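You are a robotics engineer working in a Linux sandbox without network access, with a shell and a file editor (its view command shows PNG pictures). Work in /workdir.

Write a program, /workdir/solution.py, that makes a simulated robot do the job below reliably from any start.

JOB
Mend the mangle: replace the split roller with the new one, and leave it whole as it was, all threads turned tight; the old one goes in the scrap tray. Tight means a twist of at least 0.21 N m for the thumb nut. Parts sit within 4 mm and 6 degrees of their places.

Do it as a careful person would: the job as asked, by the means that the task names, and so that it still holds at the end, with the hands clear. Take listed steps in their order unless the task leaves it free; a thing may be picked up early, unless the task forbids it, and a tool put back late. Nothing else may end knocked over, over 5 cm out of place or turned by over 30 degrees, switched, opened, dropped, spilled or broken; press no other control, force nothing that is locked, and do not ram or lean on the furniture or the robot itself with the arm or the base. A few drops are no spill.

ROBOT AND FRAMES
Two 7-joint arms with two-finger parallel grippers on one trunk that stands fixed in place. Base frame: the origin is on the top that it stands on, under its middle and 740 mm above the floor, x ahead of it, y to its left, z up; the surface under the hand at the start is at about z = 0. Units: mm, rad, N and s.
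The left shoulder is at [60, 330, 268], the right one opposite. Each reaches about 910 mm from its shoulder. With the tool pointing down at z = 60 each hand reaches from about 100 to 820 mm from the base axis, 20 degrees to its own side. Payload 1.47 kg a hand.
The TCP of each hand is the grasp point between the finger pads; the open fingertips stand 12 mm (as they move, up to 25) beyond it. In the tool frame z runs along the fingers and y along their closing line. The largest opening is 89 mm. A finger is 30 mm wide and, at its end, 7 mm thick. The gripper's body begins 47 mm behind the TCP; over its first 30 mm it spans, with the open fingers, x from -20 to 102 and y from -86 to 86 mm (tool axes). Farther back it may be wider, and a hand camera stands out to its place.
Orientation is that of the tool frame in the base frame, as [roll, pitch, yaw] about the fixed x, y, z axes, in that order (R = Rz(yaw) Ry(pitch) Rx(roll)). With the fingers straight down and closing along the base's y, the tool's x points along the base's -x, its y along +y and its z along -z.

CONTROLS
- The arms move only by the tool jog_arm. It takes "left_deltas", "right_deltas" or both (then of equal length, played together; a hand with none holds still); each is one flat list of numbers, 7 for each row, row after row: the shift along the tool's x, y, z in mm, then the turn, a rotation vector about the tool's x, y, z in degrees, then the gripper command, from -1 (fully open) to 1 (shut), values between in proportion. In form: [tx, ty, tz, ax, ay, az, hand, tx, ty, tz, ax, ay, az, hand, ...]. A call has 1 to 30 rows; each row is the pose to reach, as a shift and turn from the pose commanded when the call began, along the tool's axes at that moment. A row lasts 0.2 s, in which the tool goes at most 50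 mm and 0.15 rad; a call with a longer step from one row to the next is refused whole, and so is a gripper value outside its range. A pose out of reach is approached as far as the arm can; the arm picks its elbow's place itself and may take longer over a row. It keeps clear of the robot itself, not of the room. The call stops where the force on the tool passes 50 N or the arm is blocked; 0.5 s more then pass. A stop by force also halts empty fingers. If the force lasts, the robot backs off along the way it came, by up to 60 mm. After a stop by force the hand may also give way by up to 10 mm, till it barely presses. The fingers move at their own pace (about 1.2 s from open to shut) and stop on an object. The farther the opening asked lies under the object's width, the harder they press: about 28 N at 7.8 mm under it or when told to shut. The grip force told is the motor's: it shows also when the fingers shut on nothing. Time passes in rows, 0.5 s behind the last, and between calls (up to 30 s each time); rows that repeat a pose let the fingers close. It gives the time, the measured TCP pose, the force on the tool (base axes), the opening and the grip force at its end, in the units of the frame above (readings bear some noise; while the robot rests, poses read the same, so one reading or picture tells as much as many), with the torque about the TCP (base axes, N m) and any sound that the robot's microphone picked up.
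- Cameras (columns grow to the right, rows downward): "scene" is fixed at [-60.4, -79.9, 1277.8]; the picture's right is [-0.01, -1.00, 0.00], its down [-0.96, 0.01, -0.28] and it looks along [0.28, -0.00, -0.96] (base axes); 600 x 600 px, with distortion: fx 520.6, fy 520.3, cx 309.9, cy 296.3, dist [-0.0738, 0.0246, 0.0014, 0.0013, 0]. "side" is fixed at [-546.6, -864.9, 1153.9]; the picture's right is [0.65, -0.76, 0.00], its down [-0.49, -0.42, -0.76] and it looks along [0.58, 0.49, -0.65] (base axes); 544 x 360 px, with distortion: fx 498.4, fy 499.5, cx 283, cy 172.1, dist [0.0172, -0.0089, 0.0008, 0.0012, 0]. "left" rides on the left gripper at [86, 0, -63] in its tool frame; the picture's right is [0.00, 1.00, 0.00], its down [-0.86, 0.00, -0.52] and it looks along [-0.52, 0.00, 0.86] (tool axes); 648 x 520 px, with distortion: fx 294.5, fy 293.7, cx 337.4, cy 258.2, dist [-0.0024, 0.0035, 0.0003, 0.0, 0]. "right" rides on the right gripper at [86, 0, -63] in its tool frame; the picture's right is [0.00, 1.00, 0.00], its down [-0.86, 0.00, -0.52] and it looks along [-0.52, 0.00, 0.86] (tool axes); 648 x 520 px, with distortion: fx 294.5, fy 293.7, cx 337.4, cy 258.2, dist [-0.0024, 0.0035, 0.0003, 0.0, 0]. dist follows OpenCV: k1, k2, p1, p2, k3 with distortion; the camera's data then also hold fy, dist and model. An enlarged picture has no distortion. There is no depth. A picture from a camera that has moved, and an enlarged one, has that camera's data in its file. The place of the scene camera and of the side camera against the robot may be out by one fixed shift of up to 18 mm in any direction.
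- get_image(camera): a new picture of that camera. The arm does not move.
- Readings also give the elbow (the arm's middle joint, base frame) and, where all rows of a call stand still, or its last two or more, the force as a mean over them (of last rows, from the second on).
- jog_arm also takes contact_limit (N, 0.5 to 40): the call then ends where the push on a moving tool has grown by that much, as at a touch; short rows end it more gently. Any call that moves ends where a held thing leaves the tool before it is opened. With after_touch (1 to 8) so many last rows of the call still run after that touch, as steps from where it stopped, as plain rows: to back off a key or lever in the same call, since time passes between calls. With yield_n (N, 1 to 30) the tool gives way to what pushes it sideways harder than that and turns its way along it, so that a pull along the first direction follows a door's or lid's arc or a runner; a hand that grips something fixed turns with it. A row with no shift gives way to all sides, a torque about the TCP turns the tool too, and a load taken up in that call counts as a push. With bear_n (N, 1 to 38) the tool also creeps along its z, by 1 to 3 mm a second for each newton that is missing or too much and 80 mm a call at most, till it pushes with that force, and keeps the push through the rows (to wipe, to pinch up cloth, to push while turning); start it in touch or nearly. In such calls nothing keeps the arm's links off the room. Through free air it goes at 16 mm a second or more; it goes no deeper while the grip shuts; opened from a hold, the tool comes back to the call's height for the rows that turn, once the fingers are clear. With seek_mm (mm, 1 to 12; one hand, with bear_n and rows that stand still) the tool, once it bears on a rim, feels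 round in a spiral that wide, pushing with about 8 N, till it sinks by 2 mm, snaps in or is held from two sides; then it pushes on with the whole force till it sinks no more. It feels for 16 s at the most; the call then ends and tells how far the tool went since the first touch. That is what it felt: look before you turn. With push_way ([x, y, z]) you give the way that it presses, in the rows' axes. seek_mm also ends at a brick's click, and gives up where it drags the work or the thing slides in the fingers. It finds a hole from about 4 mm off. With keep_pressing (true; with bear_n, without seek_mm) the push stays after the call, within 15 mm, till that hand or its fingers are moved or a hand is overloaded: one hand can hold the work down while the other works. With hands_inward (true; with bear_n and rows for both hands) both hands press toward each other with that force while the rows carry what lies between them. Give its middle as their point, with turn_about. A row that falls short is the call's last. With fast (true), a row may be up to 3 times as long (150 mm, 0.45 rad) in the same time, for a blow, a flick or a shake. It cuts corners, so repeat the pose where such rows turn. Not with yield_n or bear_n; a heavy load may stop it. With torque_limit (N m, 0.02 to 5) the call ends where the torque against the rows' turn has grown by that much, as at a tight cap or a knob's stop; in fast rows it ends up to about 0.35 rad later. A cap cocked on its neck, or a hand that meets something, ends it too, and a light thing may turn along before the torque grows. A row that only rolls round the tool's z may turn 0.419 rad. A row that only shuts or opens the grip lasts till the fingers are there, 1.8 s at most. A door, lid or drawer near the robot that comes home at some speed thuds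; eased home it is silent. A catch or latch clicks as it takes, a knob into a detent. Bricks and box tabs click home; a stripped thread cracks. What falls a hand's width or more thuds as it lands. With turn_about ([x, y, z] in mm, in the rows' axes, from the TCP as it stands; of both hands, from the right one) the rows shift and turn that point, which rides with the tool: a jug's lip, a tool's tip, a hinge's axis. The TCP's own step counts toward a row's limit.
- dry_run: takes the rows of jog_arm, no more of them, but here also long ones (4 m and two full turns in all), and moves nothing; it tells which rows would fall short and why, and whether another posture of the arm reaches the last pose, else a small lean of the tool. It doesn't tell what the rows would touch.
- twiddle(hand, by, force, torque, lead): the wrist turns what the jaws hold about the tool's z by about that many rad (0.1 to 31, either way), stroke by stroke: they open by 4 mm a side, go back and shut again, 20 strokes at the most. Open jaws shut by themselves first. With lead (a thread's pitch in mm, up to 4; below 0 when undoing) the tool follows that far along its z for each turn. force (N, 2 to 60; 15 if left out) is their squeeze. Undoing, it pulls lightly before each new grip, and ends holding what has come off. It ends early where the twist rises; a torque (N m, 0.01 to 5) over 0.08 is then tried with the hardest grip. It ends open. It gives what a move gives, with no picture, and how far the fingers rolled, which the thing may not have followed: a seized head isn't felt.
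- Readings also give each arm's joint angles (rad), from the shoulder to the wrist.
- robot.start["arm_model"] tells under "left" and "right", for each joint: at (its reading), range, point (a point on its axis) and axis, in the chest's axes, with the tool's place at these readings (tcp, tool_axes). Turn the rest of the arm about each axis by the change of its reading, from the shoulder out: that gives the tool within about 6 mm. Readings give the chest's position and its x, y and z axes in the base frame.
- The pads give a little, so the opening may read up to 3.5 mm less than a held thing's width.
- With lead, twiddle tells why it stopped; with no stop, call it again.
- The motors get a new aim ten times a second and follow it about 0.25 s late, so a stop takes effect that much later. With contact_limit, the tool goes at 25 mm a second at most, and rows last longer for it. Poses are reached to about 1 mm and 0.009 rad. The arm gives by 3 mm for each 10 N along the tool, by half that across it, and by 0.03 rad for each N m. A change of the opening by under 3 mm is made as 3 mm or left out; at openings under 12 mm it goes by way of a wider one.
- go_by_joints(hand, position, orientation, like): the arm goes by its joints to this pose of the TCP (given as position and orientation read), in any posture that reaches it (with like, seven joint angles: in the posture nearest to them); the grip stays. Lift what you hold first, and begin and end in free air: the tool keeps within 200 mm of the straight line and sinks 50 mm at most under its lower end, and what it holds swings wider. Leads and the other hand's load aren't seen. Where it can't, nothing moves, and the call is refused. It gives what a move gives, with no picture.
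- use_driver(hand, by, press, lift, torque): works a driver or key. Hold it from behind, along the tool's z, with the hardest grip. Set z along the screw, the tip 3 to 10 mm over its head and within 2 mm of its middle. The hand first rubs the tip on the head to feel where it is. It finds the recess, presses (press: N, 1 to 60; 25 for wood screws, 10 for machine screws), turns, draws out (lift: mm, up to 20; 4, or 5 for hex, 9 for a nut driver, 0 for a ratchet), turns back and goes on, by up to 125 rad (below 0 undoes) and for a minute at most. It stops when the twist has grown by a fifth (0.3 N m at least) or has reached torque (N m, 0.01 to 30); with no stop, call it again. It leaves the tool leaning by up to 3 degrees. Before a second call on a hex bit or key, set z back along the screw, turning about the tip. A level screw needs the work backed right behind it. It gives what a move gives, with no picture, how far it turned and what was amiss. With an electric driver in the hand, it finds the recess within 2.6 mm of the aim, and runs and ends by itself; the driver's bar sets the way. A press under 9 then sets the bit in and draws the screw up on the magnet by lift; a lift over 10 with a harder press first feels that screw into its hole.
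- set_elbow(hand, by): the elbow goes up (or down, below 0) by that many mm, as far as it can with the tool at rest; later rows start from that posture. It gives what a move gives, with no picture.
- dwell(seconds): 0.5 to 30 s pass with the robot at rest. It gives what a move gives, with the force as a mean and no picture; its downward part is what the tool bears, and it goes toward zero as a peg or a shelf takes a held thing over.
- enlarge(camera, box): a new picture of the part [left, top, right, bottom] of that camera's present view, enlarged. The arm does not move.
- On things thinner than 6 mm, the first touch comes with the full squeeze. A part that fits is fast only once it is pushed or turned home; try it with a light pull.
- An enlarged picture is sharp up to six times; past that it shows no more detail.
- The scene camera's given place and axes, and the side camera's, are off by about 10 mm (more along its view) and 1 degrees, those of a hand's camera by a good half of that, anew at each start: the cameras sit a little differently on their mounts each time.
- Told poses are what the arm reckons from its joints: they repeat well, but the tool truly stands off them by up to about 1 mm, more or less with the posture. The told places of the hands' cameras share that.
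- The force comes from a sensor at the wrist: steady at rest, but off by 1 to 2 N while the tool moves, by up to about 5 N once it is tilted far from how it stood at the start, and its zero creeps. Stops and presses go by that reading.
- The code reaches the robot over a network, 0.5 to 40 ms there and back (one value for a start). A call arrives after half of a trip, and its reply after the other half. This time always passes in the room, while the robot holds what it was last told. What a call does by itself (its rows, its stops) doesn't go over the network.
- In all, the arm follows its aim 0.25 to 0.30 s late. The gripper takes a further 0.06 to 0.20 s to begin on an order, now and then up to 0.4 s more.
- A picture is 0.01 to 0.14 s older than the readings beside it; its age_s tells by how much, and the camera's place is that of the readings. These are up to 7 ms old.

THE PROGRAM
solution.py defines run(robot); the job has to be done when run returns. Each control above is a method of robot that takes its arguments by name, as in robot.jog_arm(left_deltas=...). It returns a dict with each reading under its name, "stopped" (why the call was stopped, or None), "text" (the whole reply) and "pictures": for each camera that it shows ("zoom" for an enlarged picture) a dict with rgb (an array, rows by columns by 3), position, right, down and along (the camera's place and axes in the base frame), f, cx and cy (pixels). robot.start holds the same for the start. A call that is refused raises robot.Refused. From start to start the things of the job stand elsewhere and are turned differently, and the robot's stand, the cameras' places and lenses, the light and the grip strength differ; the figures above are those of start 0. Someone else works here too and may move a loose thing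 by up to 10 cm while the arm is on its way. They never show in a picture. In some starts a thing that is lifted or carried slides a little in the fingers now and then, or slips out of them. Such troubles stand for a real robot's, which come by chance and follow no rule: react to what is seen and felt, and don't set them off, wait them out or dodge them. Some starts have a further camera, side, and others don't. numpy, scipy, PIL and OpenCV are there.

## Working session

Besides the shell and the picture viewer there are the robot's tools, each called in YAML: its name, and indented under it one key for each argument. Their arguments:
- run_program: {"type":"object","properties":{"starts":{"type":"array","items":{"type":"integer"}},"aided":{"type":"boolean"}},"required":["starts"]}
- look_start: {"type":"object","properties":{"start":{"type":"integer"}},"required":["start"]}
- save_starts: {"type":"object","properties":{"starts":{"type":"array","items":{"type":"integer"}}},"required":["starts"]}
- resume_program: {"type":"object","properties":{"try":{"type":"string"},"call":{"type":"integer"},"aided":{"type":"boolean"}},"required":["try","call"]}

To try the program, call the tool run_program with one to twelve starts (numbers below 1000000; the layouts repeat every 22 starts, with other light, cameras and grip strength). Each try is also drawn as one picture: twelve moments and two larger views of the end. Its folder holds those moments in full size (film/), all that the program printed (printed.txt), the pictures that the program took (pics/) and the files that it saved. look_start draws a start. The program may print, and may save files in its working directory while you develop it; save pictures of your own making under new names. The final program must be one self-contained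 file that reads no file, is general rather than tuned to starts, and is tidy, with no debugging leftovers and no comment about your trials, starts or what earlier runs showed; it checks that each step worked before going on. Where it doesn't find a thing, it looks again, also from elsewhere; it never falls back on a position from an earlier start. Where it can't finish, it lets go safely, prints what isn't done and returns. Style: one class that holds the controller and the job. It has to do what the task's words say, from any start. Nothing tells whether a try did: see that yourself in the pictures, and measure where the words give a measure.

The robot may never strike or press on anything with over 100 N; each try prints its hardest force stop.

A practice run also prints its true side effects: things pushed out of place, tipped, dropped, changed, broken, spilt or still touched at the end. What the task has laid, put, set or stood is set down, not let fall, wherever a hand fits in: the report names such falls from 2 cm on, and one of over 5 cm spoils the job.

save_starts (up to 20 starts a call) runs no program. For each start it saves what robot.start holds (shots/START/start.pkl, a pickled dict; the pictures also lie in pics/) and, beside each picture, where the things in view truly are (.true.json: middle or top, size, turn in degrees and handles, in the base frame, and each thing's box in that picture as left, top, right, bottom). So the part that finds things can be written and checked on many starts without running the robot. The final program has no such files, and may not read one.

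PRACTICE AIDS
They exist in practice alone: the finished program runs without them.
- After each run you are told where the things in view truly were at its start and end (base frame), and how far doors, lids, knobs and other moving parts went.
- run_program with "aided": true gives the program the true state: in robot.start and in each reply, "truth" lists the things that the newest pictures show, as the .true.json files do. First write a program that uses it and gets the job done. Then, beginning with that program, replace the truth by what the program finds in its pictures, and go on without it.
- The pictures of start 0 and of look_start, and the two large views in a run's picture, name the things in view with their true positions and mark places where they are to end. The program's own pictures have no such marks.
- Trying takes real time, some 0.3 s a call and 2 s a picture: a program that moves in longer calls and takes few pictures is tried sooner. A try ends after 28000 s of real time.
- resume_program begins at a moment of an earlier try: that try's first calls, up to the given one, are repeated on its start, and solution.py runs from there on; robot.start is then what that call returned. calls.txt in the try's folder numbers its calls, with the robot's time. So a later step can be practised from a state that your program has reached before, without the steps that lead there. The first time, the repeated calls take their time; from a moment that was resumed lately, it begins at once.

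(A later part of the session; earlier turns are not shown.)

```bash
cd /workdir; ls; ls dev; wc -l src/*; cat src/35_search.py
```

```text
dev
pics
runs
shots
solution.py
src
start0
summ.py
base.py
build.py
crop.py
dims.pkl
e1.py
e2.py
e3.py
e4.py
e5.py
ed.py
first.py
fitdims.py
kin0.py
lg.sh
log.py
mkresume.py
mlog.py
mock.py
models0.py
mont.py
plain.py
reach.py
rec.py
slip.py
state.py
sweep.sh
t1.py
t10.py
t11.py
t12.py
t13.py
t14.py
t15.py
t16.py
t17.py
t18.py
t19.py
t2.py
t20.py
t21.py
t22.py
t23.py
t3.py
t4.py
t5.py
t6.py
t7.py
t8.py
t9.py
t9b.py
t9c.py
t9d.py
util.py
   108 src/00_head.py
   104 src/10_solids.py
   115 src/20_things.py
   175 src/30_vision.py
   236 src/35_search.py
   170 src/40_arms.py
   156 src/50_grips.py
  1010 src/60_mender.py
  2074 total
# --------------------------------------------------------------------------------------------- search

def colour_masks(view):
    """Sort the pixels by their colour against the table's, which is the greenest large area."""
    logs = np.log(cv2.GaussianBlur(view.rgb.astype(np.float32), (0, 0), 1.0) + 6)
    tints = logs @ np.array([[1, 0, 0], [-1, -1, 1], [0, 1, 0]], np.float32)
    some = tints[::4, ::4].reshape(-1, 3)
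    some = some[some[:, 2] >= np.percentile(some[:, 2], 20)]
    green = -some[:, 0] - 0.45 * some[:, 1]
    table = np.median(some[green >= np.percentile(green, 85)], axis=0)
    for _ in range(3):
        apart = np.abs(some - table)[:, :2].max(1)
        table = np.median(some[apart <= apart.min() + 0.05], axis=0)
    red, blue, light = np.moveaxis(tints - table, 2, 0)
    bare = (np.hypot(red, blue) < 0.08) & (light > -0.7)
    grey = (red > 0.04) & (red < 0.22) & (blue > 0.07) & (blue < 0.3)
    masks = {"table": bare, "any": ~bare, "blue": (blue - 1.5 * red > 0.2) & (light < -0.2), "wood": (red > 0.1) & (blue < 0.06),
             "pale": grey & (light > -0.6), "grey": grey & (light < -0.3),
             "brass": (red > 0.08) & (blue < -0.1 - 0.8 * red) & (light > -1.5)}
    masks["gleam"] = masks["brass"] | (red > 0.08) & (red < 0.22) & (blue < 0.15) & (light > 0.05)
    return {colour: mask.astype(np.uint8) for colour, mask in masks.items()}


def unhidden(view, things):
    """Mask of the pixels that show neither the robot nor the things, given as (shape, pose)."""
    mask = np.ones(view.rgb.shape[:2], np.uint8)
    for pixel, depth, radius in zip(*project(view, view.balls.centres), view.balls.radii):
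        if depth > radius + 30:
            cv2.circle(mask, tuple(pixel.astype(int).tolist()), int(1.25 * radius * view.lens[0, 0] / depth), 0, -1)
    for form, pose in (*things, *view.covers):
        for body in form.solids:
            pixels, depth = project(view, moved(pose, body.corners))
            if (depth > 5).sum() > 2:
                cv2.fillConvexPoly(mask, cv2.convexHull(pixels[depth > 5].astype(np.int32)), 0)
    return cv2.erode(mask, np.ones((5, 5), np.uint8))


def lookalikes(colour, things):
    """Those bodies of things, given as (shape, pose), that may show a colour; bare metal may show any grey."""
    alike = (colour, None) if colour in ("pale", "grey") else (colour,)
    return [(Record(solids=[body for body in form.solids if body.colour in alike]), pose) for form, pose in things]


def marked_share(views, marks, points, others):
    """The share of the points in sight that fall on the marked pixels of the views."""
    flags = []
    for view, mark in zip(views, marks):
        seen = in_picture(view, points) & ~hidden(view.pose[:3, 3], points, [*others, *view.covers]) & ~behind_robot(view, points)
        columns, rows = np.rint(project(view, points[seen])[0]).astype(int).T
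        flags += list(mark[rows, columns])
    return np.mean(flags or 1)


def grid_of(xs, ys):
    return np.dstack([*np.meshgrid(xs, ys), np.zeros((len(ys), len(xs)))])


def colour_counts(views, masks, colour, points):
    """How many views show each point of a grid, and how many of them show it in the colour."""
    seen, hits = np.zeros((2, *points.shape[:2]), np.float32)
    for view, mask in zip(views, masks):
        pixels, depth = project(view, points)
        states = cv2.remap(mask * (1 + view.colours[colour]), pixels.astype(np.float32), None, cv2.INTER_NEAREST) * (depth > 20)
        seen += states > 0
        hits += states > 1
    return seen, hits


def likely_poses(views, masks, kind, form, lying, grid, allowed):
    """Where on the grid a shape that lies this way matches the colours in the views best: (score, pose), best first."""
    cell = grid[0, 1, 0] - grid[0, 0, 0]
    corners = moved(lying, form.corners)
    steps = np.arange(-1, 1.001, 1 / (np.abs(corners[:, :2]).max() * 1.15 // cell + 6))
    steps *= cell / (steps[1] - steps[0])
    patch, layers = grid_of(steps, steps), []
    for z in moved(lying, [(0, 0, level) for level in kind.levels])[:, 2]:
        local = moved(inverse(lying), patch.reshape(-1, 3) + z * UP)
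        for colour in {body.colour for body in form.solids} - {None}:
            inside = np.any([depth_in(body, local) > -cell / 3 for body in form.solids if body.colour == colour], axis=0)
            if inside.any():
                inside = inside.reshape(patch.shape[:2]).astype(np.float32)
                ring = cv2.dilate(inside, np.ones((9, 9))) - cv2.dilate(inside, np.ones((3, 3)))
                seen, hits = colour_counts(views, masks, colour, grid + z * UP)
                layers.append(((hits - seen / 2) / (seen + 0.2), inside / inside.sum() - ring / ring.sum()))
    best, yaws = np.full(grid.shape[:2], -1.0), np.zeros(grid.shape[:2])
    for yaw in np.arange(0, (2 * math.pi if tilt(lying) > 0.5 else kind.repeat) + 1e-3, 6 * DEG):
        spin = cv2.getRotationMatrix2D((len(steps) // 2,) * 2, -yaw / DEG, 1)
        score = sum(cv2.filter2D(evidence, -1, cv2.warpAffine(kernel, spin, kernel.shape), borderType=cv2.BORDER_CONSTANT)
                    for evidence, kernel in layers) / len(layers)
        yaws[score > best] = yaw
        best = np.maximum(best, score)
    best[~allowed] = -1
    found = []
    most, least, share = (6, 0.1, 0.4) if kind is LEAFLET else (3, 0.15, 0.6)
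    while len(found) < most and best.max() > max([least] + [share * score for score, _ in found]):
        peak = np.unravel_index(best.argmax(), best.shape)
        found.append((best[peak], upright(*grid[peak], yaws[peak]) @ lying))
        local = moved(inverse(upright(*grid[peak], yaws[peak])), grid)
        best[np.hypot(local[..., 0] / max(10 * cell, 0.7 * corners[:, 0].max()), local[..., 1] / (10 * cell)) < 1] = -1
    return found


def brass_shares(views, masks, points, others):
    """For each view that shows enough of the points, the share of them that show brass or its glare."""
    shares = []
    for view, mask in zip(views, masks):
        seen, hits = colour_counts([view], [mask], "gleam", points[None])
        seen = (seen[0] > 0) & ~hidden(view.pose[:3, 3], points, others)
        if seen.mean() > 0.4:
            shares.append(hits[0, seen].mean())
    return shares


def brass_spots(views, masks, others):
    """Points at any height at which several views show brass, best first."""
    points = [np.zeros((1, 3))]
    for view, mask in zip(views, masks):
        _, _, stats, centres = cv2.connectedComponentsWithStats(mask * view.colours["brass"])
        for centre in centres[1:][stats[1:, cv2.CC_STAT_AREA] > 30]:
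            eye, ray = view.pose[:3, 3], view.pose[:3, :3] @ np.linalg.solve(view.lens, (*centre, 1))
            if ray[2] < -0.2:
                points.append(eye + np.outer((np.arange(8, 260, 3) - eye[2]) / ray[2], ray))
    points = np.concatenate(points)
    clouds = points[:, None] + 7 * np.r_[np.eye(3), -np.eye(3), np.zeros((1, 3))]
    score, found = np.zeros(len(points)), []
    for view, mask in zip(views, masks):
        seen, hits = colour_counts([view], [mask], "brass", clouds)
        score += hits.mean(1) - 0.5 * (seen - hits).mean(1) * ~hidden(view.pose[:3, 3], points, others)
    while len(found) < 2 and score.max() > 1.3:
        found.append(points[score.argmax()])
        score[np.linalg.norm(points - found[-1], axis=1) < 40] = 0
    return found


def brass_poses(views, masks, kind, spot):
    """Poses near a spot in which a small part, turned any way, lies best within the brass of the views."""
    random, points = np.random.default_rng(0), 0.9 * (kind.outposts - kind.middle)
    places, turns = np.tile(spot, (12, 1)), Rotation.random(12, random)
    for width, angle in ((3, 2.0), (3, 2.0), (2.5, 0.3), (1.5, 0.15), (0.8, 0.08)):
        tried_places = places.repeat(400, axis=0) + width * random.normal(size=(4800, 3))
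        tried_turns = Rotation.from_rotvec(angle * random.normal(size=(4800, 3))) * turns[np.arange(12).repeat(400)]
        clouds = tried_places[:, None] + points @ np.swapaxes(tried_turns.as_matrix(), 1, 2)
        score = colour_counts(views, masks, "brass", clouds)[1].mean(1) - 0.1 * np.maximum(-clouds[..., 2].min(1), 0)
        best = score.reshape(12, 400).argmax(1) + 400 * np.arange(12)
        places, turns = tried_places[best], tried_turns[best]
    return [pose_of(np.r_[places[index], turns[index].as_rotvec()]) @ shift(*-kind.middle) for index in np.argsort(-score[best])]


def outline_of(mask):
    """A mask filled up to its convex outline."""
    filled = np.zeros(mask.shape, np.uint8)
    if mask.any():
        cv2.fillConvexPoly(filled, cv2.convexHull(cv2.findNonZero(mask.astype(np.uint8))), 1)
    return filled


def leaning_poses(views, masks, marks, kind, spot):
    """Poses round a spot in which a long part, with one end down and the other one up, lies best within the marks.
    Against other things and the room the marks count less, and their lack not at all."""
    random, gains = np.random.default_rng(0), []
    for view, mask, mark in zip(views, masks, marks):
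        against_table = mask * outline_of(cv2.erode(view.colours["table"], np.ones((9, 9))))
        gains.append(np.where(against_table, 1.5 * mark - 0.5, 0.7 * mark).astype(np.float32))
    body = outposts_of(kind.core) - kind.middle
    axis = np.outer(np.linspace(-1, 1, 12), (body[:, 0].max(), 0, 0))
    tries = random.uniform((-170, -170, 4, 0, 0.15, 0), (170, 170, 5, 2 * math.pi, 1.1, 0), (30000, 6)) + [*spot[:2], 0, 0, 0, 0]
    for points, blur, width in ((axis, 5, 1), (axis, 3, 0.5), (body, 1.5, 0.25), (body, 1, 0.1), (body, 0.7, 0)):
        turns = Rotation.from_euler("xyz", tries[:, :2:-1]).as_matrix()
        places = np.c_[tries[:, :2], np.clip(tries[:, 2], 0, 14) - ((kind.outposts - kind.middle) @ turns[:, 2].T).min(0)]
        clouds, score = places[:, None] + points @ np.swapaxes(turns, 1, 2), 0
        for view, gain in zip(views, gains):
            pixels, depth = project(view, clouds)
            soft = cv2.GaussianBlur(gain, (0, 0), blur)
            score += (cv2.remap(soft, pixels.astype(np.float32), None, cv2.INTER_LINEAR) * (depth > 20)).mean(1)
        best = np.argsort(-score)[:100] if width == 1 else score.reshape(100, 200).argmax(1) + 200 * np.arange(100)
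        tries = tries[best].repeat(200, axis=0) + width * random.normal(size=(20000, 6)) * (14, 14, 8, 0.15, 0.15, 2.5)
    best = best[np.argsort(-score[best])[:4]]
    return [pose_of(np.r_[places[index], Rotation.from_matrix(turns[index]).as_rotvec()]) @ shift(*-kind.middle) for index in best]


def dropped(kind, pose, things):
    """A pose lowered from high over the table till a part meets one of the things or the table."""
    pose = raised(resting(kind.form, pose), 240)
    for _ in range(60):
        if intrusion(moved(pose, kind.form.points), things) > 1:
            break
        pose = raised(pose, -4)
    return pose


def levelled(kind, pose):
    """A part's pose turned about its middle till it lies as in the nearest of its rests."""
    up = max((rest[2, :3] for rest in kind.rests), key=lambda up: up @ pose[2, :3])
    angle = math.acos(min(1.0, up @ pose[2, :3]))
    return pose @ shift(*kind.middle) @ turn(*np.cross(up, pose[2, :3]) / np.sinc(angle / math.pi)) @ shift(*-kind.middle)


def is_level(kind, pose):
    return gap(pose, levelled(kind, pose))[1] < 0.1


def settled(kind, pose):
    """A measured pose made plausible: a part that all but touches the table lies on it."""
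    if kind is ROLLER:
        pose = pose @ turn(x=-math.atan2(pose[2, 1], pose[2, 2]))
    if moved(pose, kind.form.corners)[:, 2].min() > 2:
        return pose
    return resting(kind.form, levelled(kind, pose) if kind.brass and is_level(kind, pose) else pose)


def is_at_rest(kind, pose):
    return any(np.allclose(pose[2], rest[2], atol=0.01) for rest in kind.rests)


def twins_of(kind, pose):
    """The pose, if any, in which a part that lies at rest shows almost the same outline, though it is the other way round."""
    if kind is NUT and is_at_rest(kind, pose):
        return [resting(kind.form, pose @ shift(z=22) @ turn(y=math.pi))]
    return [pose @ turn(z=math.pi)] * bool(kind is BLOCK and is_at_rest(kind, pose) and tilt(pose) < 2 and abs(pose[2, 0]) < 0.1)


def spreads_of(kind, guess):
    """How far a guessed pose may be off in a rough fit, or None if it needs none, and in the fine one."""
    if kind is FRAME:
        return None, [15, 15, 6, 0.012, 0.012, 0.08]
    if kind is ROLLER:
        return None, [8, 6, 6, 0.001, 0.06, 0.06]
    if kind is TRAY or kind is REST or kind is LEAFLET:
        return [20, 20, 1.5, 0.003, 0.003, 0.08], [8, 8, 2, 0.005, 0.005, 0.04]
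    if is_at_rest(kind, guess):
        return None, [8, 8, 0, 0, 0, 0.06] if is_long(kind) else [3, 3, 0, 0, 0, 0.25]
    if is_long(kind):
        return [10, 10, 8, 0.25, 0.06, 0.06], [4, 3, 3, 0.1, 0.02, 0.02]
    return None, [2.5, 2.5, 2.5, 0.15, 0.15, 0.15]
```

```bash
cd /workdir; sed -n 1,520p src/60_mender.py
```

```text
# ------------------------------------------------------------------------------------------------ job

class Mender:
    """Controller and job. A step that fails raises RuntimeError; the part is then taken up afresh."""

    def __init__(self, robot):
        def thing(name, kind, seat=None, seated=False):
            return Record(name=name, kind=kind, form=kind.form, pose=None, seat=seat, seated=seated, handled=False,
                          turns=0.0, lost=False, glimpses=[], misses=0, width=None, origin=None, hand=None, gripped=None, held=None)

        self.robot, self.reply = robot, robot.start
        chest = shift(*self.reply["chest position"])
        chest[:3, :3] = Rotation.from_matrix(np.array(self.reply["chest axes"]).T).as_matrix()
        self.arms = {hand: arm_of(self.reply["arm_model"][hand], chest) for hand in HANDS}
        self.mast = np.array([ball for capsule in MAST_CAPSULES for ball in balls_along(*capsule)])
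        self.openings = {hand: min(self.reply[hand + "_width"], 89.0) for hand in HANDS}
        self.waiting_poses = {hand: hanging(arm.shoulder[0] + 190, arm.shoulder[1] - 250 * arm.mirror, 450, -100 * DEG * arm.mirror)
                              for hand, arm in self.arms.items()}
        self.aims = {hand: self.tool(hand) for hand in HANDS}
        self.waiting = set()

        self.frame, self.tray = thing("mangle", FRAME), thing("scrap tray", TRAY)
        self.rest, self.leaflet = thing("roller rest", REST), thing("leaflet", LEAFLET)
        self.stack = [thing(name, kind, seat, True) for name, kind, seat in STACK]
        self.old, self.new = thing("split roller", ROLLER, ROLLER_SEAT, True), thing("new roller", ROLLER, ROLLER_SEAT)
        self.old.form = roller_shape("wood")
        self.things = [self.frame, self.tray, self.rest, self.leaflet, *self.stack, self.old, self.new]

        # A Kalman filter keeps how each camera sits on its mount and where the mangle stands.
        self.mounts = {hand: inverse(self.tool(hand)) @ camera_of(self.reply["pictures"][hand]) for hand in HANDS}
        self.doubt = np.diag(np.square(([5] * 3 + [0.01] * 3) * 2 + [30, 30, 0.5, 0.001, 0.001, 0.1]))
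        self.grid = grid_of(np.arange(-200, 1100, 6), np.arange(-900, 900, 6))
        self.bare = np.zeros(self.grid.shape[:2], bool)
        self.shunned, self.last_view = [], None

    # ------------------------------------------------------------------------------------ readings

    def tool(self, hand):
        pose = shift(*self.reply[hand + "_position"])
        pose[:3, :3] = Rotation.from_euler("xyz", self.reply[hand + "_orientation"]).as_matrix()
        return pose

    def angles(self, hand):
        return np.array(self.reply[hand + "_joint angles"])

    def force(self, hand):
        return np.array(self.reply.get(hand + "_mean force", self.reply[hand + "_force"]))

    def fell_short(self):
        return "out of reach" in self.reply["text"]

    def load(self, hand):
        return next((thing for thing in self.things if thing.hand == hand), None)

    def check_load(self, hand):
        """A held part goes with its hand, unless the fingers have closed past it."""
        part = self.load(hand)
        if part and not part.seated:
            part.pose = self.tool(hand) @ part.held
            if self.reply[hand + "_width"] < 0.45 * part.width:
                part.hand, part.lost = None, True
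                part.pose = upright(*part.pose[:2, 3], 0, heading(part.pose)) @ part.kind.rests[0]
                raise RuntimeError(f"the {part.name} has slipped out of the fingers")

    # -------------------------------------------------------------------------------------- moving

    @staticmethod
    def deltas(hand, rows):
        """Rows of shift, turn and opening, as the robot takes them."""
        rows = np.array(rows, float)
        return {hand + "_deltas": np.c_[rows[:, :3], rows[:, 3:6] / DEG, 1 - rows[:, 6] / 44.5].ravel().tolist()}

    def rows_to(self, hand, poses):
        back, rows = inverse(self.aims[hand]), []
        for pose in poses:
            six = six_of(back @ pose)
            if rows and np.linalg.norm(six[3:] - rows[-1][3:6]) > math.pi:
                six[3:] *= 1 - 2 * math.pi / np.linalg.norm(six[3:])
            rows.append([*six, self.openings[hand]])
        return rows

    def jog(self, hand, rows, **limit):
        """Drive rows; tells whether the limit on force or torque ended them. Rows count from the pose last commanded,
        round which the readings scatter, so that pose is reckoned from the rows and only drawn towards the readings."""
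        self.waiting.discard(hand)
        self.openings[hand] = rows[-1][6]
        self.reply = self.robot.jog_arm(**self.deltas(hand, rows), **limit)
        reckoned, tool = self.aims[hand] @ pose_of(rows[-1][:6]), self.tool(hand)
        distance, angle = gap(reckoned, tool)
        lost = self.reply["stopped"] or self.fell_short() or distance > 4 or angle > 0.03
        self.aims[hand] = tool if lost else between(reckoned, tool, min(0.7, 0.25 + np.linalg.norm(rows[-1][:3]) / 500), 0.2)
        self.check_load(hand)
        if self.reply["stopped"] and not limit:
            raise RuntimeError(f"the {hand} arm was stopped: {self.reply['stopped']}")
        return bool(self.reply["stopped"])

    def drive(self, hand, poses, **limit):
        for first in range(0, len(poses), 30):
            if self.jog(hand, self.rows_to(hand, poses[first:first + 30]), **limit):
                return True
            distance, angle = gap(self.tool(hand), poses[first:first + 30][-1])
            if distance > 9 or angle > 0.1:
                raise RuntimeError(f"the {hand} arm fell short of its way")
        return False

    def in_reach(self, hand, rows):
        return "fall short" not in self.robot.dry_run(**self.deltas(hand, rows))["text"]

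    def move(self, hand, *goals, step=45.0, **limit):
        """Drive straight from pose to pose."""
        return self.drive(hand, [pose for a, b in zip((self.aims[hand], *goals), goals) for pose in straight(a, b, step)], **limit)

    def rise(self, hand, by, **how):
        return self.move(hand, raised(self.aims[hand], by), **how)

    def grip(self, hand, opening):
        self.jog(hand, [[0, 0, 0, 0, 0, 0, opening]])

    def give_way(self, hand, free):
        """Follow the push of a gripped part that is held fast, along the closing line, till none is left."""
        for _ in range(3):
            push = (self.force(hand) - free) @ self.tool(hand)[:3, 1]
            if abs(push) < 2.5:
                return
            self.jog(hand, [[0, np.clip(0.2 * push, -3, 3), 0, 0, 0, 0, 0]] * 2)

    def lower(self, hand, goal, beyond, limit):
        """Feel straight down to a little beyond the goal, slowly at both ends. Gives the height over the goal at
        which something was touched, or None."""
        height = self.aims[hand][2, 3] - goal[2, 3]
        heights = [height]
        while heights[-1] > -beyond:
            heights.append(max(-beyond, heights[-1] - (1.5 if heights[-1] > height - 6 or heights[-1] < 6 else 3.5)))
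        stopped = self.drive(hand, [raised(goal, by) for by in heights[1:]], contact_limit=limit)
        height = self.tool(hand)[2, 3] - goal[2, 3]
        return height if stopped or height > 2 - beyond else None

    # ------------------------------------------------------------------------------------ planning

    def fixed_balls(self, hand, planned=False):
        """The mast and the other arm, as it stands or as it will wait."""
        other = HANDS[1 - HANDS.index(hand)]
        angles = self.angles(other)
        if planned and other not in self.waiting:
            angles = postures(self.arms[other], [self.waiting_poses[other]], 0)[0][0]
        balls = arm_balls(self.arms[other], angles, hand_balls(self.openings[other]))
        return np.r_[balls.centres, self.mast[:, :3]], np.r_[balls.radii + 12, self.mast[:, 3]]

    def room_round(self, centres, radii, ignore):
        """How far balls are from the table and the things."""
        room = centres[..., 2] - radii
        for thing in self.things:
            if thing.pose is not None and thing.hand is None and thing is not ignore:
                room = np.minimum(room, room_to_boxes(centres, radii, thing.kind.boxes, thing.pose))
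        return room

    def clearance(self, hand, angles, opening, ignore=None, laden=False, planned=False):
        """For rows of joint angles: the room round the hand and its load, and that round the arm and to the robot."""
        part = self.load(hand)
        load = moved(part.held, part.kind.outposts) if laden and part else np.zeros((0, 3))
        balls = arm_balls(self.arms[hand], angles, np.r_[hand_balls(opening), np.c_[load, np.full(len(load), 5)]])
        room = self.room_round(balls.centres, balls.radii, ignore)
        moving, outer, inner = balls.links > 0, balls.links > 4, balls.links < 2
        to_others = room_to_balls(balls.centres[..., moving, :], balls.radii[moving], *self.fixed_balls(hand, planned))
        balls.radii[len(balls.radii) - len(load):] += 20  # the robot keeps itself clear of its links, but not its load
        to_itself = room_to_balls(balls.centres[..., outer, :], balls.radii[outer], balls.centres[..., inner, :], balls.radii[inner])
        to_things = room[..., moving & (balls.links < 6)].min(-1) - 5
        return room[..., balls.links == 6].min(-1), np.minimum(to_things, np.minimum(to_others, to_itself))

    def handiness(self, hand, chains, opening, ignore=None):
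        """What it costs a hand to take up all poses of each chain; endless where it can't."""
        arm, chains = self.arms[hand], np.array(chains)
        costs = np.full(len(chains), np.inf)
        for swivel in SWIVELS:
            wanting = np.flatnonzero(costs > 1.5)
            if len(wanting):
                angles, reached = postures(arm, chains[wanting].reshape(-1, 4, 4), swivel)
                reached = reached.reshape(len(wanting), -1).all(1)
                wanting, angles = wanting[reached], angles.reshape(len(wanting), -1, 7)[reached]
            if len(wanting):
                at_hand, at_arm = self.clearance(hand, angles, opening, ignore, planned=True)
                cost = (awkwardness(arm, angles) + crowding(at_hand - 0.5, 2) + crowding(at_arm, 25)).max(1)
                costs[wanting] = np.minimum(costs[wanting], cost)
        return costs

    def path_costs(self, hand, starts, paths, legs, ignore):
        """What it costs to drive each path and then the legs, of which the first has to lead through free air."""
        arm, part = self.arms[hand], self.load(hand)
        opening = part.width if part else self.openings[hand]
        angles, reached = follow(arm, starts, paths)
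        costs = np.where(reached.all(1), [path_time(path, bool(part)) for path in paths], np.inf)
        going = np.flatnonzero(reached.all(1))
        if len(going):
            at_hand, at_arm = self.clearance(hand, angles[going], opening, laden=True)
            now_hand, now_arm = self.clearance(hand, self.angles(hand)[None], opening, laden=True)
            costs[going] += (1 + 2 * bool(part)) * crowding(at_hand.min(1) - min(6, now_hand[0] - 3), 10 if part else 20)
            costs[going] += crowding(at_arm.min(1) - min(0, now_arm[0] - 3), 25)
            costs[going] += awkwardness(arm, angles[going]).max(1) / 2 + awkwardness(arm, angles[going, -1])
        going = np.flatnonzero(np.isfinite(costs))
        if len(going) and len(legs):
            later, reached = follow(arm, angles[going, -1], [sum(legs, [])] * len(going))
            at_hand, at_arm = self.clearance(hand, later, opening, ignore, laden=True)
            cost = crowding(at_hand[:, :len(legs[0])].min(1) - 6, 8) + crowding(at_arm.min(1), 25)
            costs[going] += np.where(reached.all(1), cost + awkwardness(arm, later).max(1), np.inf)
        return costs

    def way_to(self, hand, goal, legs=(), ignore=None):
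        """The cheapest path to a pose that the robot, too, finds in reach, with its cost; endless if there is none."""
        paths = routes(self.arms[hand], self.aims[hand], goal)
        costs = self.path_costs(hand, self.angles(hand), paths, legs, ignore)
        for index in np.argsort(costs)[:np.isfinite(costs).sum()]:
            path = paths[index]
            if self.in_reach(hand, self.rows_to(hand, path[::-1 - len(path) // 24][::-1] + [leg[-1] for leg in legs])):
                return path, costs[index]
        return [], np.inf

    def go(self, hand, goal, then=(), ignore=None):
        """Take a hand to a pose, in a posture from which it can go on through the poses then. Tells if there is a way."""
        if goal is not self.waiting_poses[hand]:
            self.step_aside(HANDS[1 - HANDS.index(hand)])
        legs = [straight(a, b, 30) for a, b in zip([goal, *then], then)]
        path, cost = self.way_to(hand, goal, legs, ignore)
        if cost > path_time(path, bool(self.load(hand))) + 3 and self.change_posture(hand, goal, legs, ignore, cost):
            path, cost = self.way_to(hand, goal, legs, ignore)
        if path:
            self.drive(hand, [*path, goal])
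        return bool(path)

    def change_posture(self, hand, goal, legs, ignore, to_beat):
        """Go by the joints, high over the table, to a posture from which a goal costs less. Tells if that was done."""
        arm, part = self.arms[hand], self.load(hand)

        def over(pose):
            offset = pose[:2, 3] - arm.shoulder[:2]
            offset *= np.clip(np.linalg.norm(offset), 220, 520) / np.linalg.norm(offset)
            return shift(*arm.shoulder[:2] + offset, max(440 if part else 370, pose[2, 3])) @ shift(*-pose[:3, 3]) @ pose

        likes = np.array([postures(arm, [over(goal)], swivel)[0][0] for swivel in SWIVELS])
        costs = np.min([self.path_costs(hand, likes, [[over(goal), *down]] * len(likes), legs, ignore)
                        for down in sorted(routes(arm, over(goal), goal), key=len)[:4]], axis=0) + (30 if part else 4)
        up = self.way_to(hand, over(self.aims[hand]))[0] if costs.min() < to_beat else []
        if not up:
            return False
        swings = np.linspace(follow(arm, self.angles(hand), [up])[0][0, -1], likes, 16)
        at_hand, at_arm = self.clearance(hand, swings, self.openings[hand], laden=True)
        costs += crowding(at_hand.min(0) - 20, 30) + crowding(at_arm.min(0), 25) + path_time(up, bool(part))
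        if not costs.min() < to_beat:
            return False
        self.drive(hand, up)
        try:
            self.reply = self.robot.go_by_joints(
                hand=hand, position=over(goal)[:3, 3].tolist(), like=likes[costs.argmin()].tolist(),
                orientation=Rotation.from_matrix(goal[:3, :3]).as_euler("xyz").tolist())
        except self.robot.Refused as refusal:
            print(f"The {hand} arm keeps its posture: {refusal}")
        self.aims[hand] = self.tool(hand)
        self.check_load(hand)
< truncated lines 258-273 >
...------------------------------- looking

    def view(self, hand, reply):
        """The hand camera's picture in a reply, with what of the robot may be in it."""
        view = view_of(reply["pictures"][hand])
        view.hand, view.tool, view.colours = hand, self.tool(hand), colour_masks(view)
        view.pose = view.tool @ self.mounts[hand]
        view.covers = [(finger_shape(np.clip(self.reply[hand + "_width"], 0, 89)), self.tool(hand))]
        own, (centres, radii) = arm_balls(self.arms[hand], self.angles(hand), np.zeros((0, 4))), self.fixed_balls(hand)
        view.balls = Record(centres=np.r_[own.centres[own.links < 4], centres], radii=np.r_[own.radii[own.links < 4], radii])
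        self.last_view = view
        return view

    def look(self, hand):
        return self.view(hand, self.robot.get_image(camera=hand))

    def look_at(self, target, hands, earlier=(), height=370):
        """A view of a point from a handy place, from another side than the earlier views; None if there is none."""
        choices = []
        for hand, (slant, extra) in itertools.product(hands, ((0.6, 0), (1.2, 25))):
            poses = [viewpoint(target, yaw, height - 4 * extra, slant) for yaw in np.arange(12) * 30 * DEG]
            for pose, cost in zip(poses, self.handiness(hand, [[pose] for pose in poses], self.openings[hand])):
                alike = sum(max(0.0, pose[:3, 1] @ view.pose[:3, 0] + 0.3) for view in earlier)
                choices.append((cost + extra + self.start_cost(hand, pose) + 8 * alike + 30 * bool(self.load(hand)), hand, pose))
        for cost, hand, pose in sorted(choices, key=lambda choice: choice[0])[:6]:
            if np.isfinite(cost) and self.go(hand, pose):
                return self.look(hand)
        return None

    def shapes_but(self, thing):
        """The shape that is fitted for a thing, and the other things as (shape, pose)."""
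        own = [part for part in self.things if thing is self.frame and part.seated and (part.kind is BAR or not part.handled)]
        others = [(other.kind.form, other.pose) for other in self.things
                  if other.pose is not None and other is not thing and not any(other is part for part in own)]
        return joined([(thing.form, np.eye(4)), *((part.kind.form, part.seat) for part in own)]), others

    def put_mangle(self, pose):
        self.frame.pose = pose
        for part in self.things:
            if part.seated:
                part.pose = raised(pose @ part.seat, thread_height(part.turns))

    def masks_for(self, thing, view):
        """The pixels of a view in which a thing can be looked for, and those that have its colour for no known reason."""
        colour = thing.form.solids[0].colour
        around = [other for other in self.things if other.pose is not None and other is not thing]
        alike = unhidden(view, lookalikes(colour, [(other.form, other.pose) for other in around]))
        covering = [(other.form, other.pose) for other in around if other is self.leaflet or not (
            thing.kind.brass or other is self.tray or other is self.rest or other.seated and thing is self.frame)]
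        return alike * unhidden(view, covering), alike * view.colours[colour]

    def find(self, thing, views, radius=None):
        """Look for a thing in views, all over the table or within a radius of its last place. Tells if it was found.
        A brass part that is made out only by its colour keeps the views of that as its glimpses."""
        kind, others = thing.kind, self.shapes_but(thing)[1]
        views, thing.glimpses = [*thing.glimpses, *views], []
        masks, marks = zip(*(self.masks_for(thing, view) for view in views))
        best, vague = Record(merit=0.0), Record(merit=0.0)
        for number, poses in enumerate(self.guesses(thing, views, masks, marks, radius)):
            for fit in (fit for guess in poses for fit in self.fits(thing, guess, views)):
                if kind.brass:
                    shares = brass_shares(views, masks, moved(fit.pose, 0.85 * kind.outposts + 0.15 * kind.middle), others)
                    brass = sum(shares) / max(1, len(shares))
                    if len(shares) > 1 and brass > 0.8 and brass + fit.merit > vague.merit + 0.08:
                        vague = Record(merit=brass + fit.merit, pose=fit.pose)
                    fit.merit *= min(1.0, 0.3 + brass)
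                elif thing.handled:
                    fit.merit *= min(1.0, 0.4 + 1.5 * marked_share(views, marks, moved(fit.pose, kind.core[:80]), others))
                if fit.merit > best.merit + 0.03:
                    best = fit
            if number >= bool(radius) and best.merit > 0.8:
                break
        unmoved = best.merit and radius and not thing.lost and is_near(kind, thing.pose, best.pose, 5, 0.12)
        if best.merit < (0.5 if unmoved else 0.55 if is_long(kind) and kind is not LEAFLET else 0.62):
            if not vague.merit:
                return False
            best, thing.glimpses = vague, views[-4:]
        pose = upright(*best.pose[:2, 3], 0, heading(best.pose)) if thing.seat is None else settled(kind, best.pose)
        if kind.repeat == math.pi and tilt(pose) < 0.5 and thing.pose is not None and pose[:3, 0] @ thing.pose[:3, 0] < 0:
            pose = pose @ turn(z=math.pi)
        thing.pose, thing.lost = pose, False
        if thing is self.frame:
            self.doubt[[12, 13, 17], [12, 13, 17]] += np.square([8, 8, 0.03])
            self.put_mangle(thing.pose)
        return True

    def guesses(self, thing, views, masks, marks, radius):
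        """Lists of poses that a thing may have, the likelier ones first: where it was, lying on the table, and for
        a part also leaning on something or lying on top of it."""
        kind, (form, others) = thing.kind, self.shapes_but(thing)
        if radius:
            yield [thing.pose]
            steps = np.arange(-radius, radius + 1, 6 if is_long(kind) else 3)
            grid = grid_of(thing.pose[0, 3] + steps, thing.pose[1, 3] + steps)
            allowed = np.ones(grid.shape[:2], bool)
        else:
            grid, allowed = self.grid, self.table(views)
        lying = []
        for rest in kind.rests:
            lying.append([pose for _, pose in likely_poses(views, masks, kind, form, raised(rest, 8 * (kind is ROLLER)), grid, allowed)])
            yield lying[-1]
        if thing.handled:
            yield [raised(pose, 10 if is_long(kind) else 3) for poses in lying for pose in poses[:2]]
        if kind.brass:
            for spot in brass_spots(views, masks, others):
                chosen = [index for index, view in enumerate(views) if not hidden(view.pose[:3, 3], spot[None], others)[0]]
                poses = brass_poses([views[index] for index in chosen], [masks[index] for index in chosen], kind, spot)
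                yield [levelled(kind, pose) for pose in poses[:6]] + poses
        elif thing.handled:
            over = [upright(*pose[:2, 3], 0, heading(pose)) for pose in (thing.pose, self.frame.pose)]
            yield [dropped(kind, pose @ rest, others) for pose in over for rest in kind.rests]
            if len(views) > 1:
                yield leaning_poses(views, masks, marks, kind, self.frame.pose[:3, 3])

    def fits(self, thing, guess, views):
        """Fit a thing to the two views that show a guessed pose best: to both at once, but to one after the other for
        the mangle, on which the cameras are yet to be calibrated."""
        kind, (form, others) = thing.kind, self.shapes_but(thing)
        rough, fine = spreads_of(kind, guess)

        def worth(view):
            return len(visible_edges(view, form, guess, others).index) / np.linalg.norm(view.pose[:3, 3] - guess[:3, 3])

        def fitted(chosen, pose, spread):
            pivot = upright(*moved(pose, kind.middle * (thing.seat is not None)), heading(pose))
            pivot = pivot @ turn(y=-math.asin(pose[2, 0]) if is_long(kind) else 0)
            return fit_pose(chosen, form, pose, spread, pivot, others)

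        ranked = sorted(views, key=worth)[-2:]
        for chosen in [[view] for view in ranked[::-1]] if kind is FRAME else [ranked]:
            fit = fitted(chosen, guess, fine)
            if rough:
                fit = max(fit, fitted(chosen, fitted(chosen, guess, rough).pose, fine), key=lambda fit: fit.share)
            for twin in twins_of(kind, fit.pose) if fit.share > 0.5 else ():
                flipped = fitted(chosen, twin, fine)
                fit = flipped if outdoes(flipped, fit) else fit
            fit.merit = fit.share * min(1.0, fit.count / 60)
            if thing.handled and (thing.lost or thing.misses or gap(fit.pose, thing.pose)[0] > 20):
                points = moved(fit.pose, form.points)
                firm = [other for other in others if kind.brass or other[0].solids[0].colour != "brass"]
                fit.merit *= np.interp(max(intrusion(points, firm), -points[:, 2].min()), (3.5, 4.5, 8, 14), (1, 0.75, 0.72, 0.4))
            if thing.seat is not None and kind is not ROLLER and not is_at_rest(kind, guess):
                fit.merit *= 0.93 if kind is BAR or is_level(kind, fit.pose) else 0.87
            yield fit

    def table(self, views):
        """The cells of the grid within the outline of the table, as far as it has been seen."""
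        return outline_of(self.bare | self.bare_in(views)) > 0

    def bare_in(self, views):
        hits = colour_counts(views, [unhidden(view, ()) for view in views], "table", self.grid)[1]
        return cv2.morphologyEx((hits > 0).astype(np.uint8), cv2.MORPH_OPEN, np.ones((7, 7))) > 0

    def seek(self, thing, views=()):
        """Find a thing in the views, or else from other sides of its last place and from all over the table. Gives the
        views that this took."""
        views = list(views)
        if views and self.find(thing, views):
            return views
        near = [] if thing.pose is None else [(thing.pose[:3, 3] * (1, 1, 0), 340, 260)] * 3
        top = [] if thing.seat is None or not thing.handled else [(moved(self.frame.pose, (0, 0, 150)), 370, None)] * 2
        spots = ((420, 0), (330, -380), (330, 380), (150, 0), (750, 0), (100, -560), (100, 560))
        for target, height, radius in (*near, *top, *(((*spot, 0), 430, None) for spot in spots)):
            view = self.look_at(target, HANDS, views[-(3 if radius else 1):], height)
            views += [view] * (view is not None)
            if view and self.find(thing, views, radius):
                return views
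        raise RuntimeError(f"the {thing.name} isn't to be seen")

    def measure_mangle(self, view):
        """Correct the mangle's pose and the mount of a view's camera by the view. Tells whether it shows the mangle."""
        first = 6 * HANDS.index(view.hand)
        for searched in (False, True):
            if searched and not self.find(self.frame, [view], 160):
                return False
            pivot = self.frame.pose @ shift(z=180)
            lever, slopes = adjoint(inverse(pivot) @ view.pose), np.zeros((6, 18))
            slopes[:, first:first + 6], slopes[:, 12:] = -lever, np.eye(6)
            noise = lever @ np.diag(np.square([0.35] * 3 + [0.0012] * 3)) @ lever.T
            spread = np.sqrt(np.diag(slopes @ self.doubt @ slopes.T + noise)) + [2.5, 2.5, 0.5, 0.002, 0.002, 0.006]
            form, others = self.shapes_but(self.frame)
            fit = fit_pose([view], form, self.frame.pose, spread, pivot, others)
            if fit.share > (0.5 if searched else 0.62) and fit.count > 50:
                break
        else:
            return False
        miss = six_of(inverse(pivot) @ fit.pose @ shift(z=180))
        noise += np.linalg.inv(0.1 * fit.information + np.diag((3 * spread) ** -2.0))
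        self.doubt[[12, 13, 17], [12, 13, 17]] += np.square([0.1, 0.1, 0.0005])
        if miss @ np.linalg.solve(slopes @ self.doubt @ slopes.T + noise, miss) > 30:
            self.doubt[[12, 13, 17], [12, 13, 17]] += np.square([8, 8, 0.03])
        gain = self.doubt @ slopes.T @ np.linalg.inv(slopes @ self.doubt @ slopes.T + noise)
        change = gain @ miss
        self.doubt -= gain @ slopes @ self.doubt
        for hand, six in zip(HANDS, (change[:6], change[6:12])):
            self.mounts[hand] = self.mounts[hand] @ pose_of(six)
        self.put_mangle(pivot @ pose_of(change[12:]) @ shift(z=-180))
        view.pose = view.tool @ self.mounts[view.hand]
        return True

    def measure(self, thing, view):
        """Measure a thing that isn't held in a view. Tells whether the view shows it; if not, it is sought."""
        whole = self.frame if thing.seated else thing
        if self.measure_mangle(view) if whole is self.frame else self.find(thing, [view], 150):
            return True
        self.seek(whole)
        return False

    def measure_load(self, part, view):
        """Find how a part lies in the fingers now: about as it was gripped, unless it has clearly slid."""
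        tool, others, best = self.tool(part.hand), self.shapes_but(part)[1], None
        for spread in ([1.5, 0.6, 0.6, 0.006, 0.004, 0.006], [6, 0.6, 6, 0.008, 0.2, 0.006], [14, 0.6, 8, 0.008, 0.08, 0.006]):
            fit = fit_pose([view], part.form, tool @ part.gripped, spread, tool @ shift(z=part.kind.depth), others)
            if best is None or fit.share > best.share + 0.08 and fit.hits.sum() > best.hits.sum():
                best, slid = fit, best is not None
        part.lost = best.share < 0.5
        if not part.lost:
            part.pose, part.held = best.pose, inverse(tool) @ best.pose
            part.gripped = part.held if slid else part.gripped

    def survey(self):
        """Find the things, calibrate both hand cameras on the mangle and map the bare table."""
        views = [self.view(hand, self.robot.start) for hand in HANDS]
        for hand in sorted(HANDS, key=lambda hand: -abs(self.tool(hand)[1, 3])):
            self.step_aside(hand)
        views += [self.look(hand) for hand in HANDS]
        self.seek(self.frame, views)
        for hand in HANDS[::-1] if self.frame.pose[1, 3] > 0 else HANDS:
            tried, good = [], 0
            while good < 3:
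                view = self.look_at(moved(self.frame.pose, (0, 0, 150)), [hand], tried) if len(tried) < 7 else None
                if view is None:
                    raise RuntimeError(f"the {hand} camera can't be calibrated on the mangle")
                tried.append(view)
                good += self.measure_mangle(view)
            views += tried
        for view in views:
            view.pose = view.tool @ self.mounts[view.hand]
        self.bare = self.bare_in(views)
        try:
            self.seek(self.leaflet, views)
        except RuntimeError as snag:
            print(f"Going on: {snag}.")
        self.seek(self.tray, views)
        self.seek(self.new, views)
        self.rest.pose = upright(*self.new.pose[:2, 3], 0, heading(self.new.pose))
        self.find(self.rest, views, 200)
```

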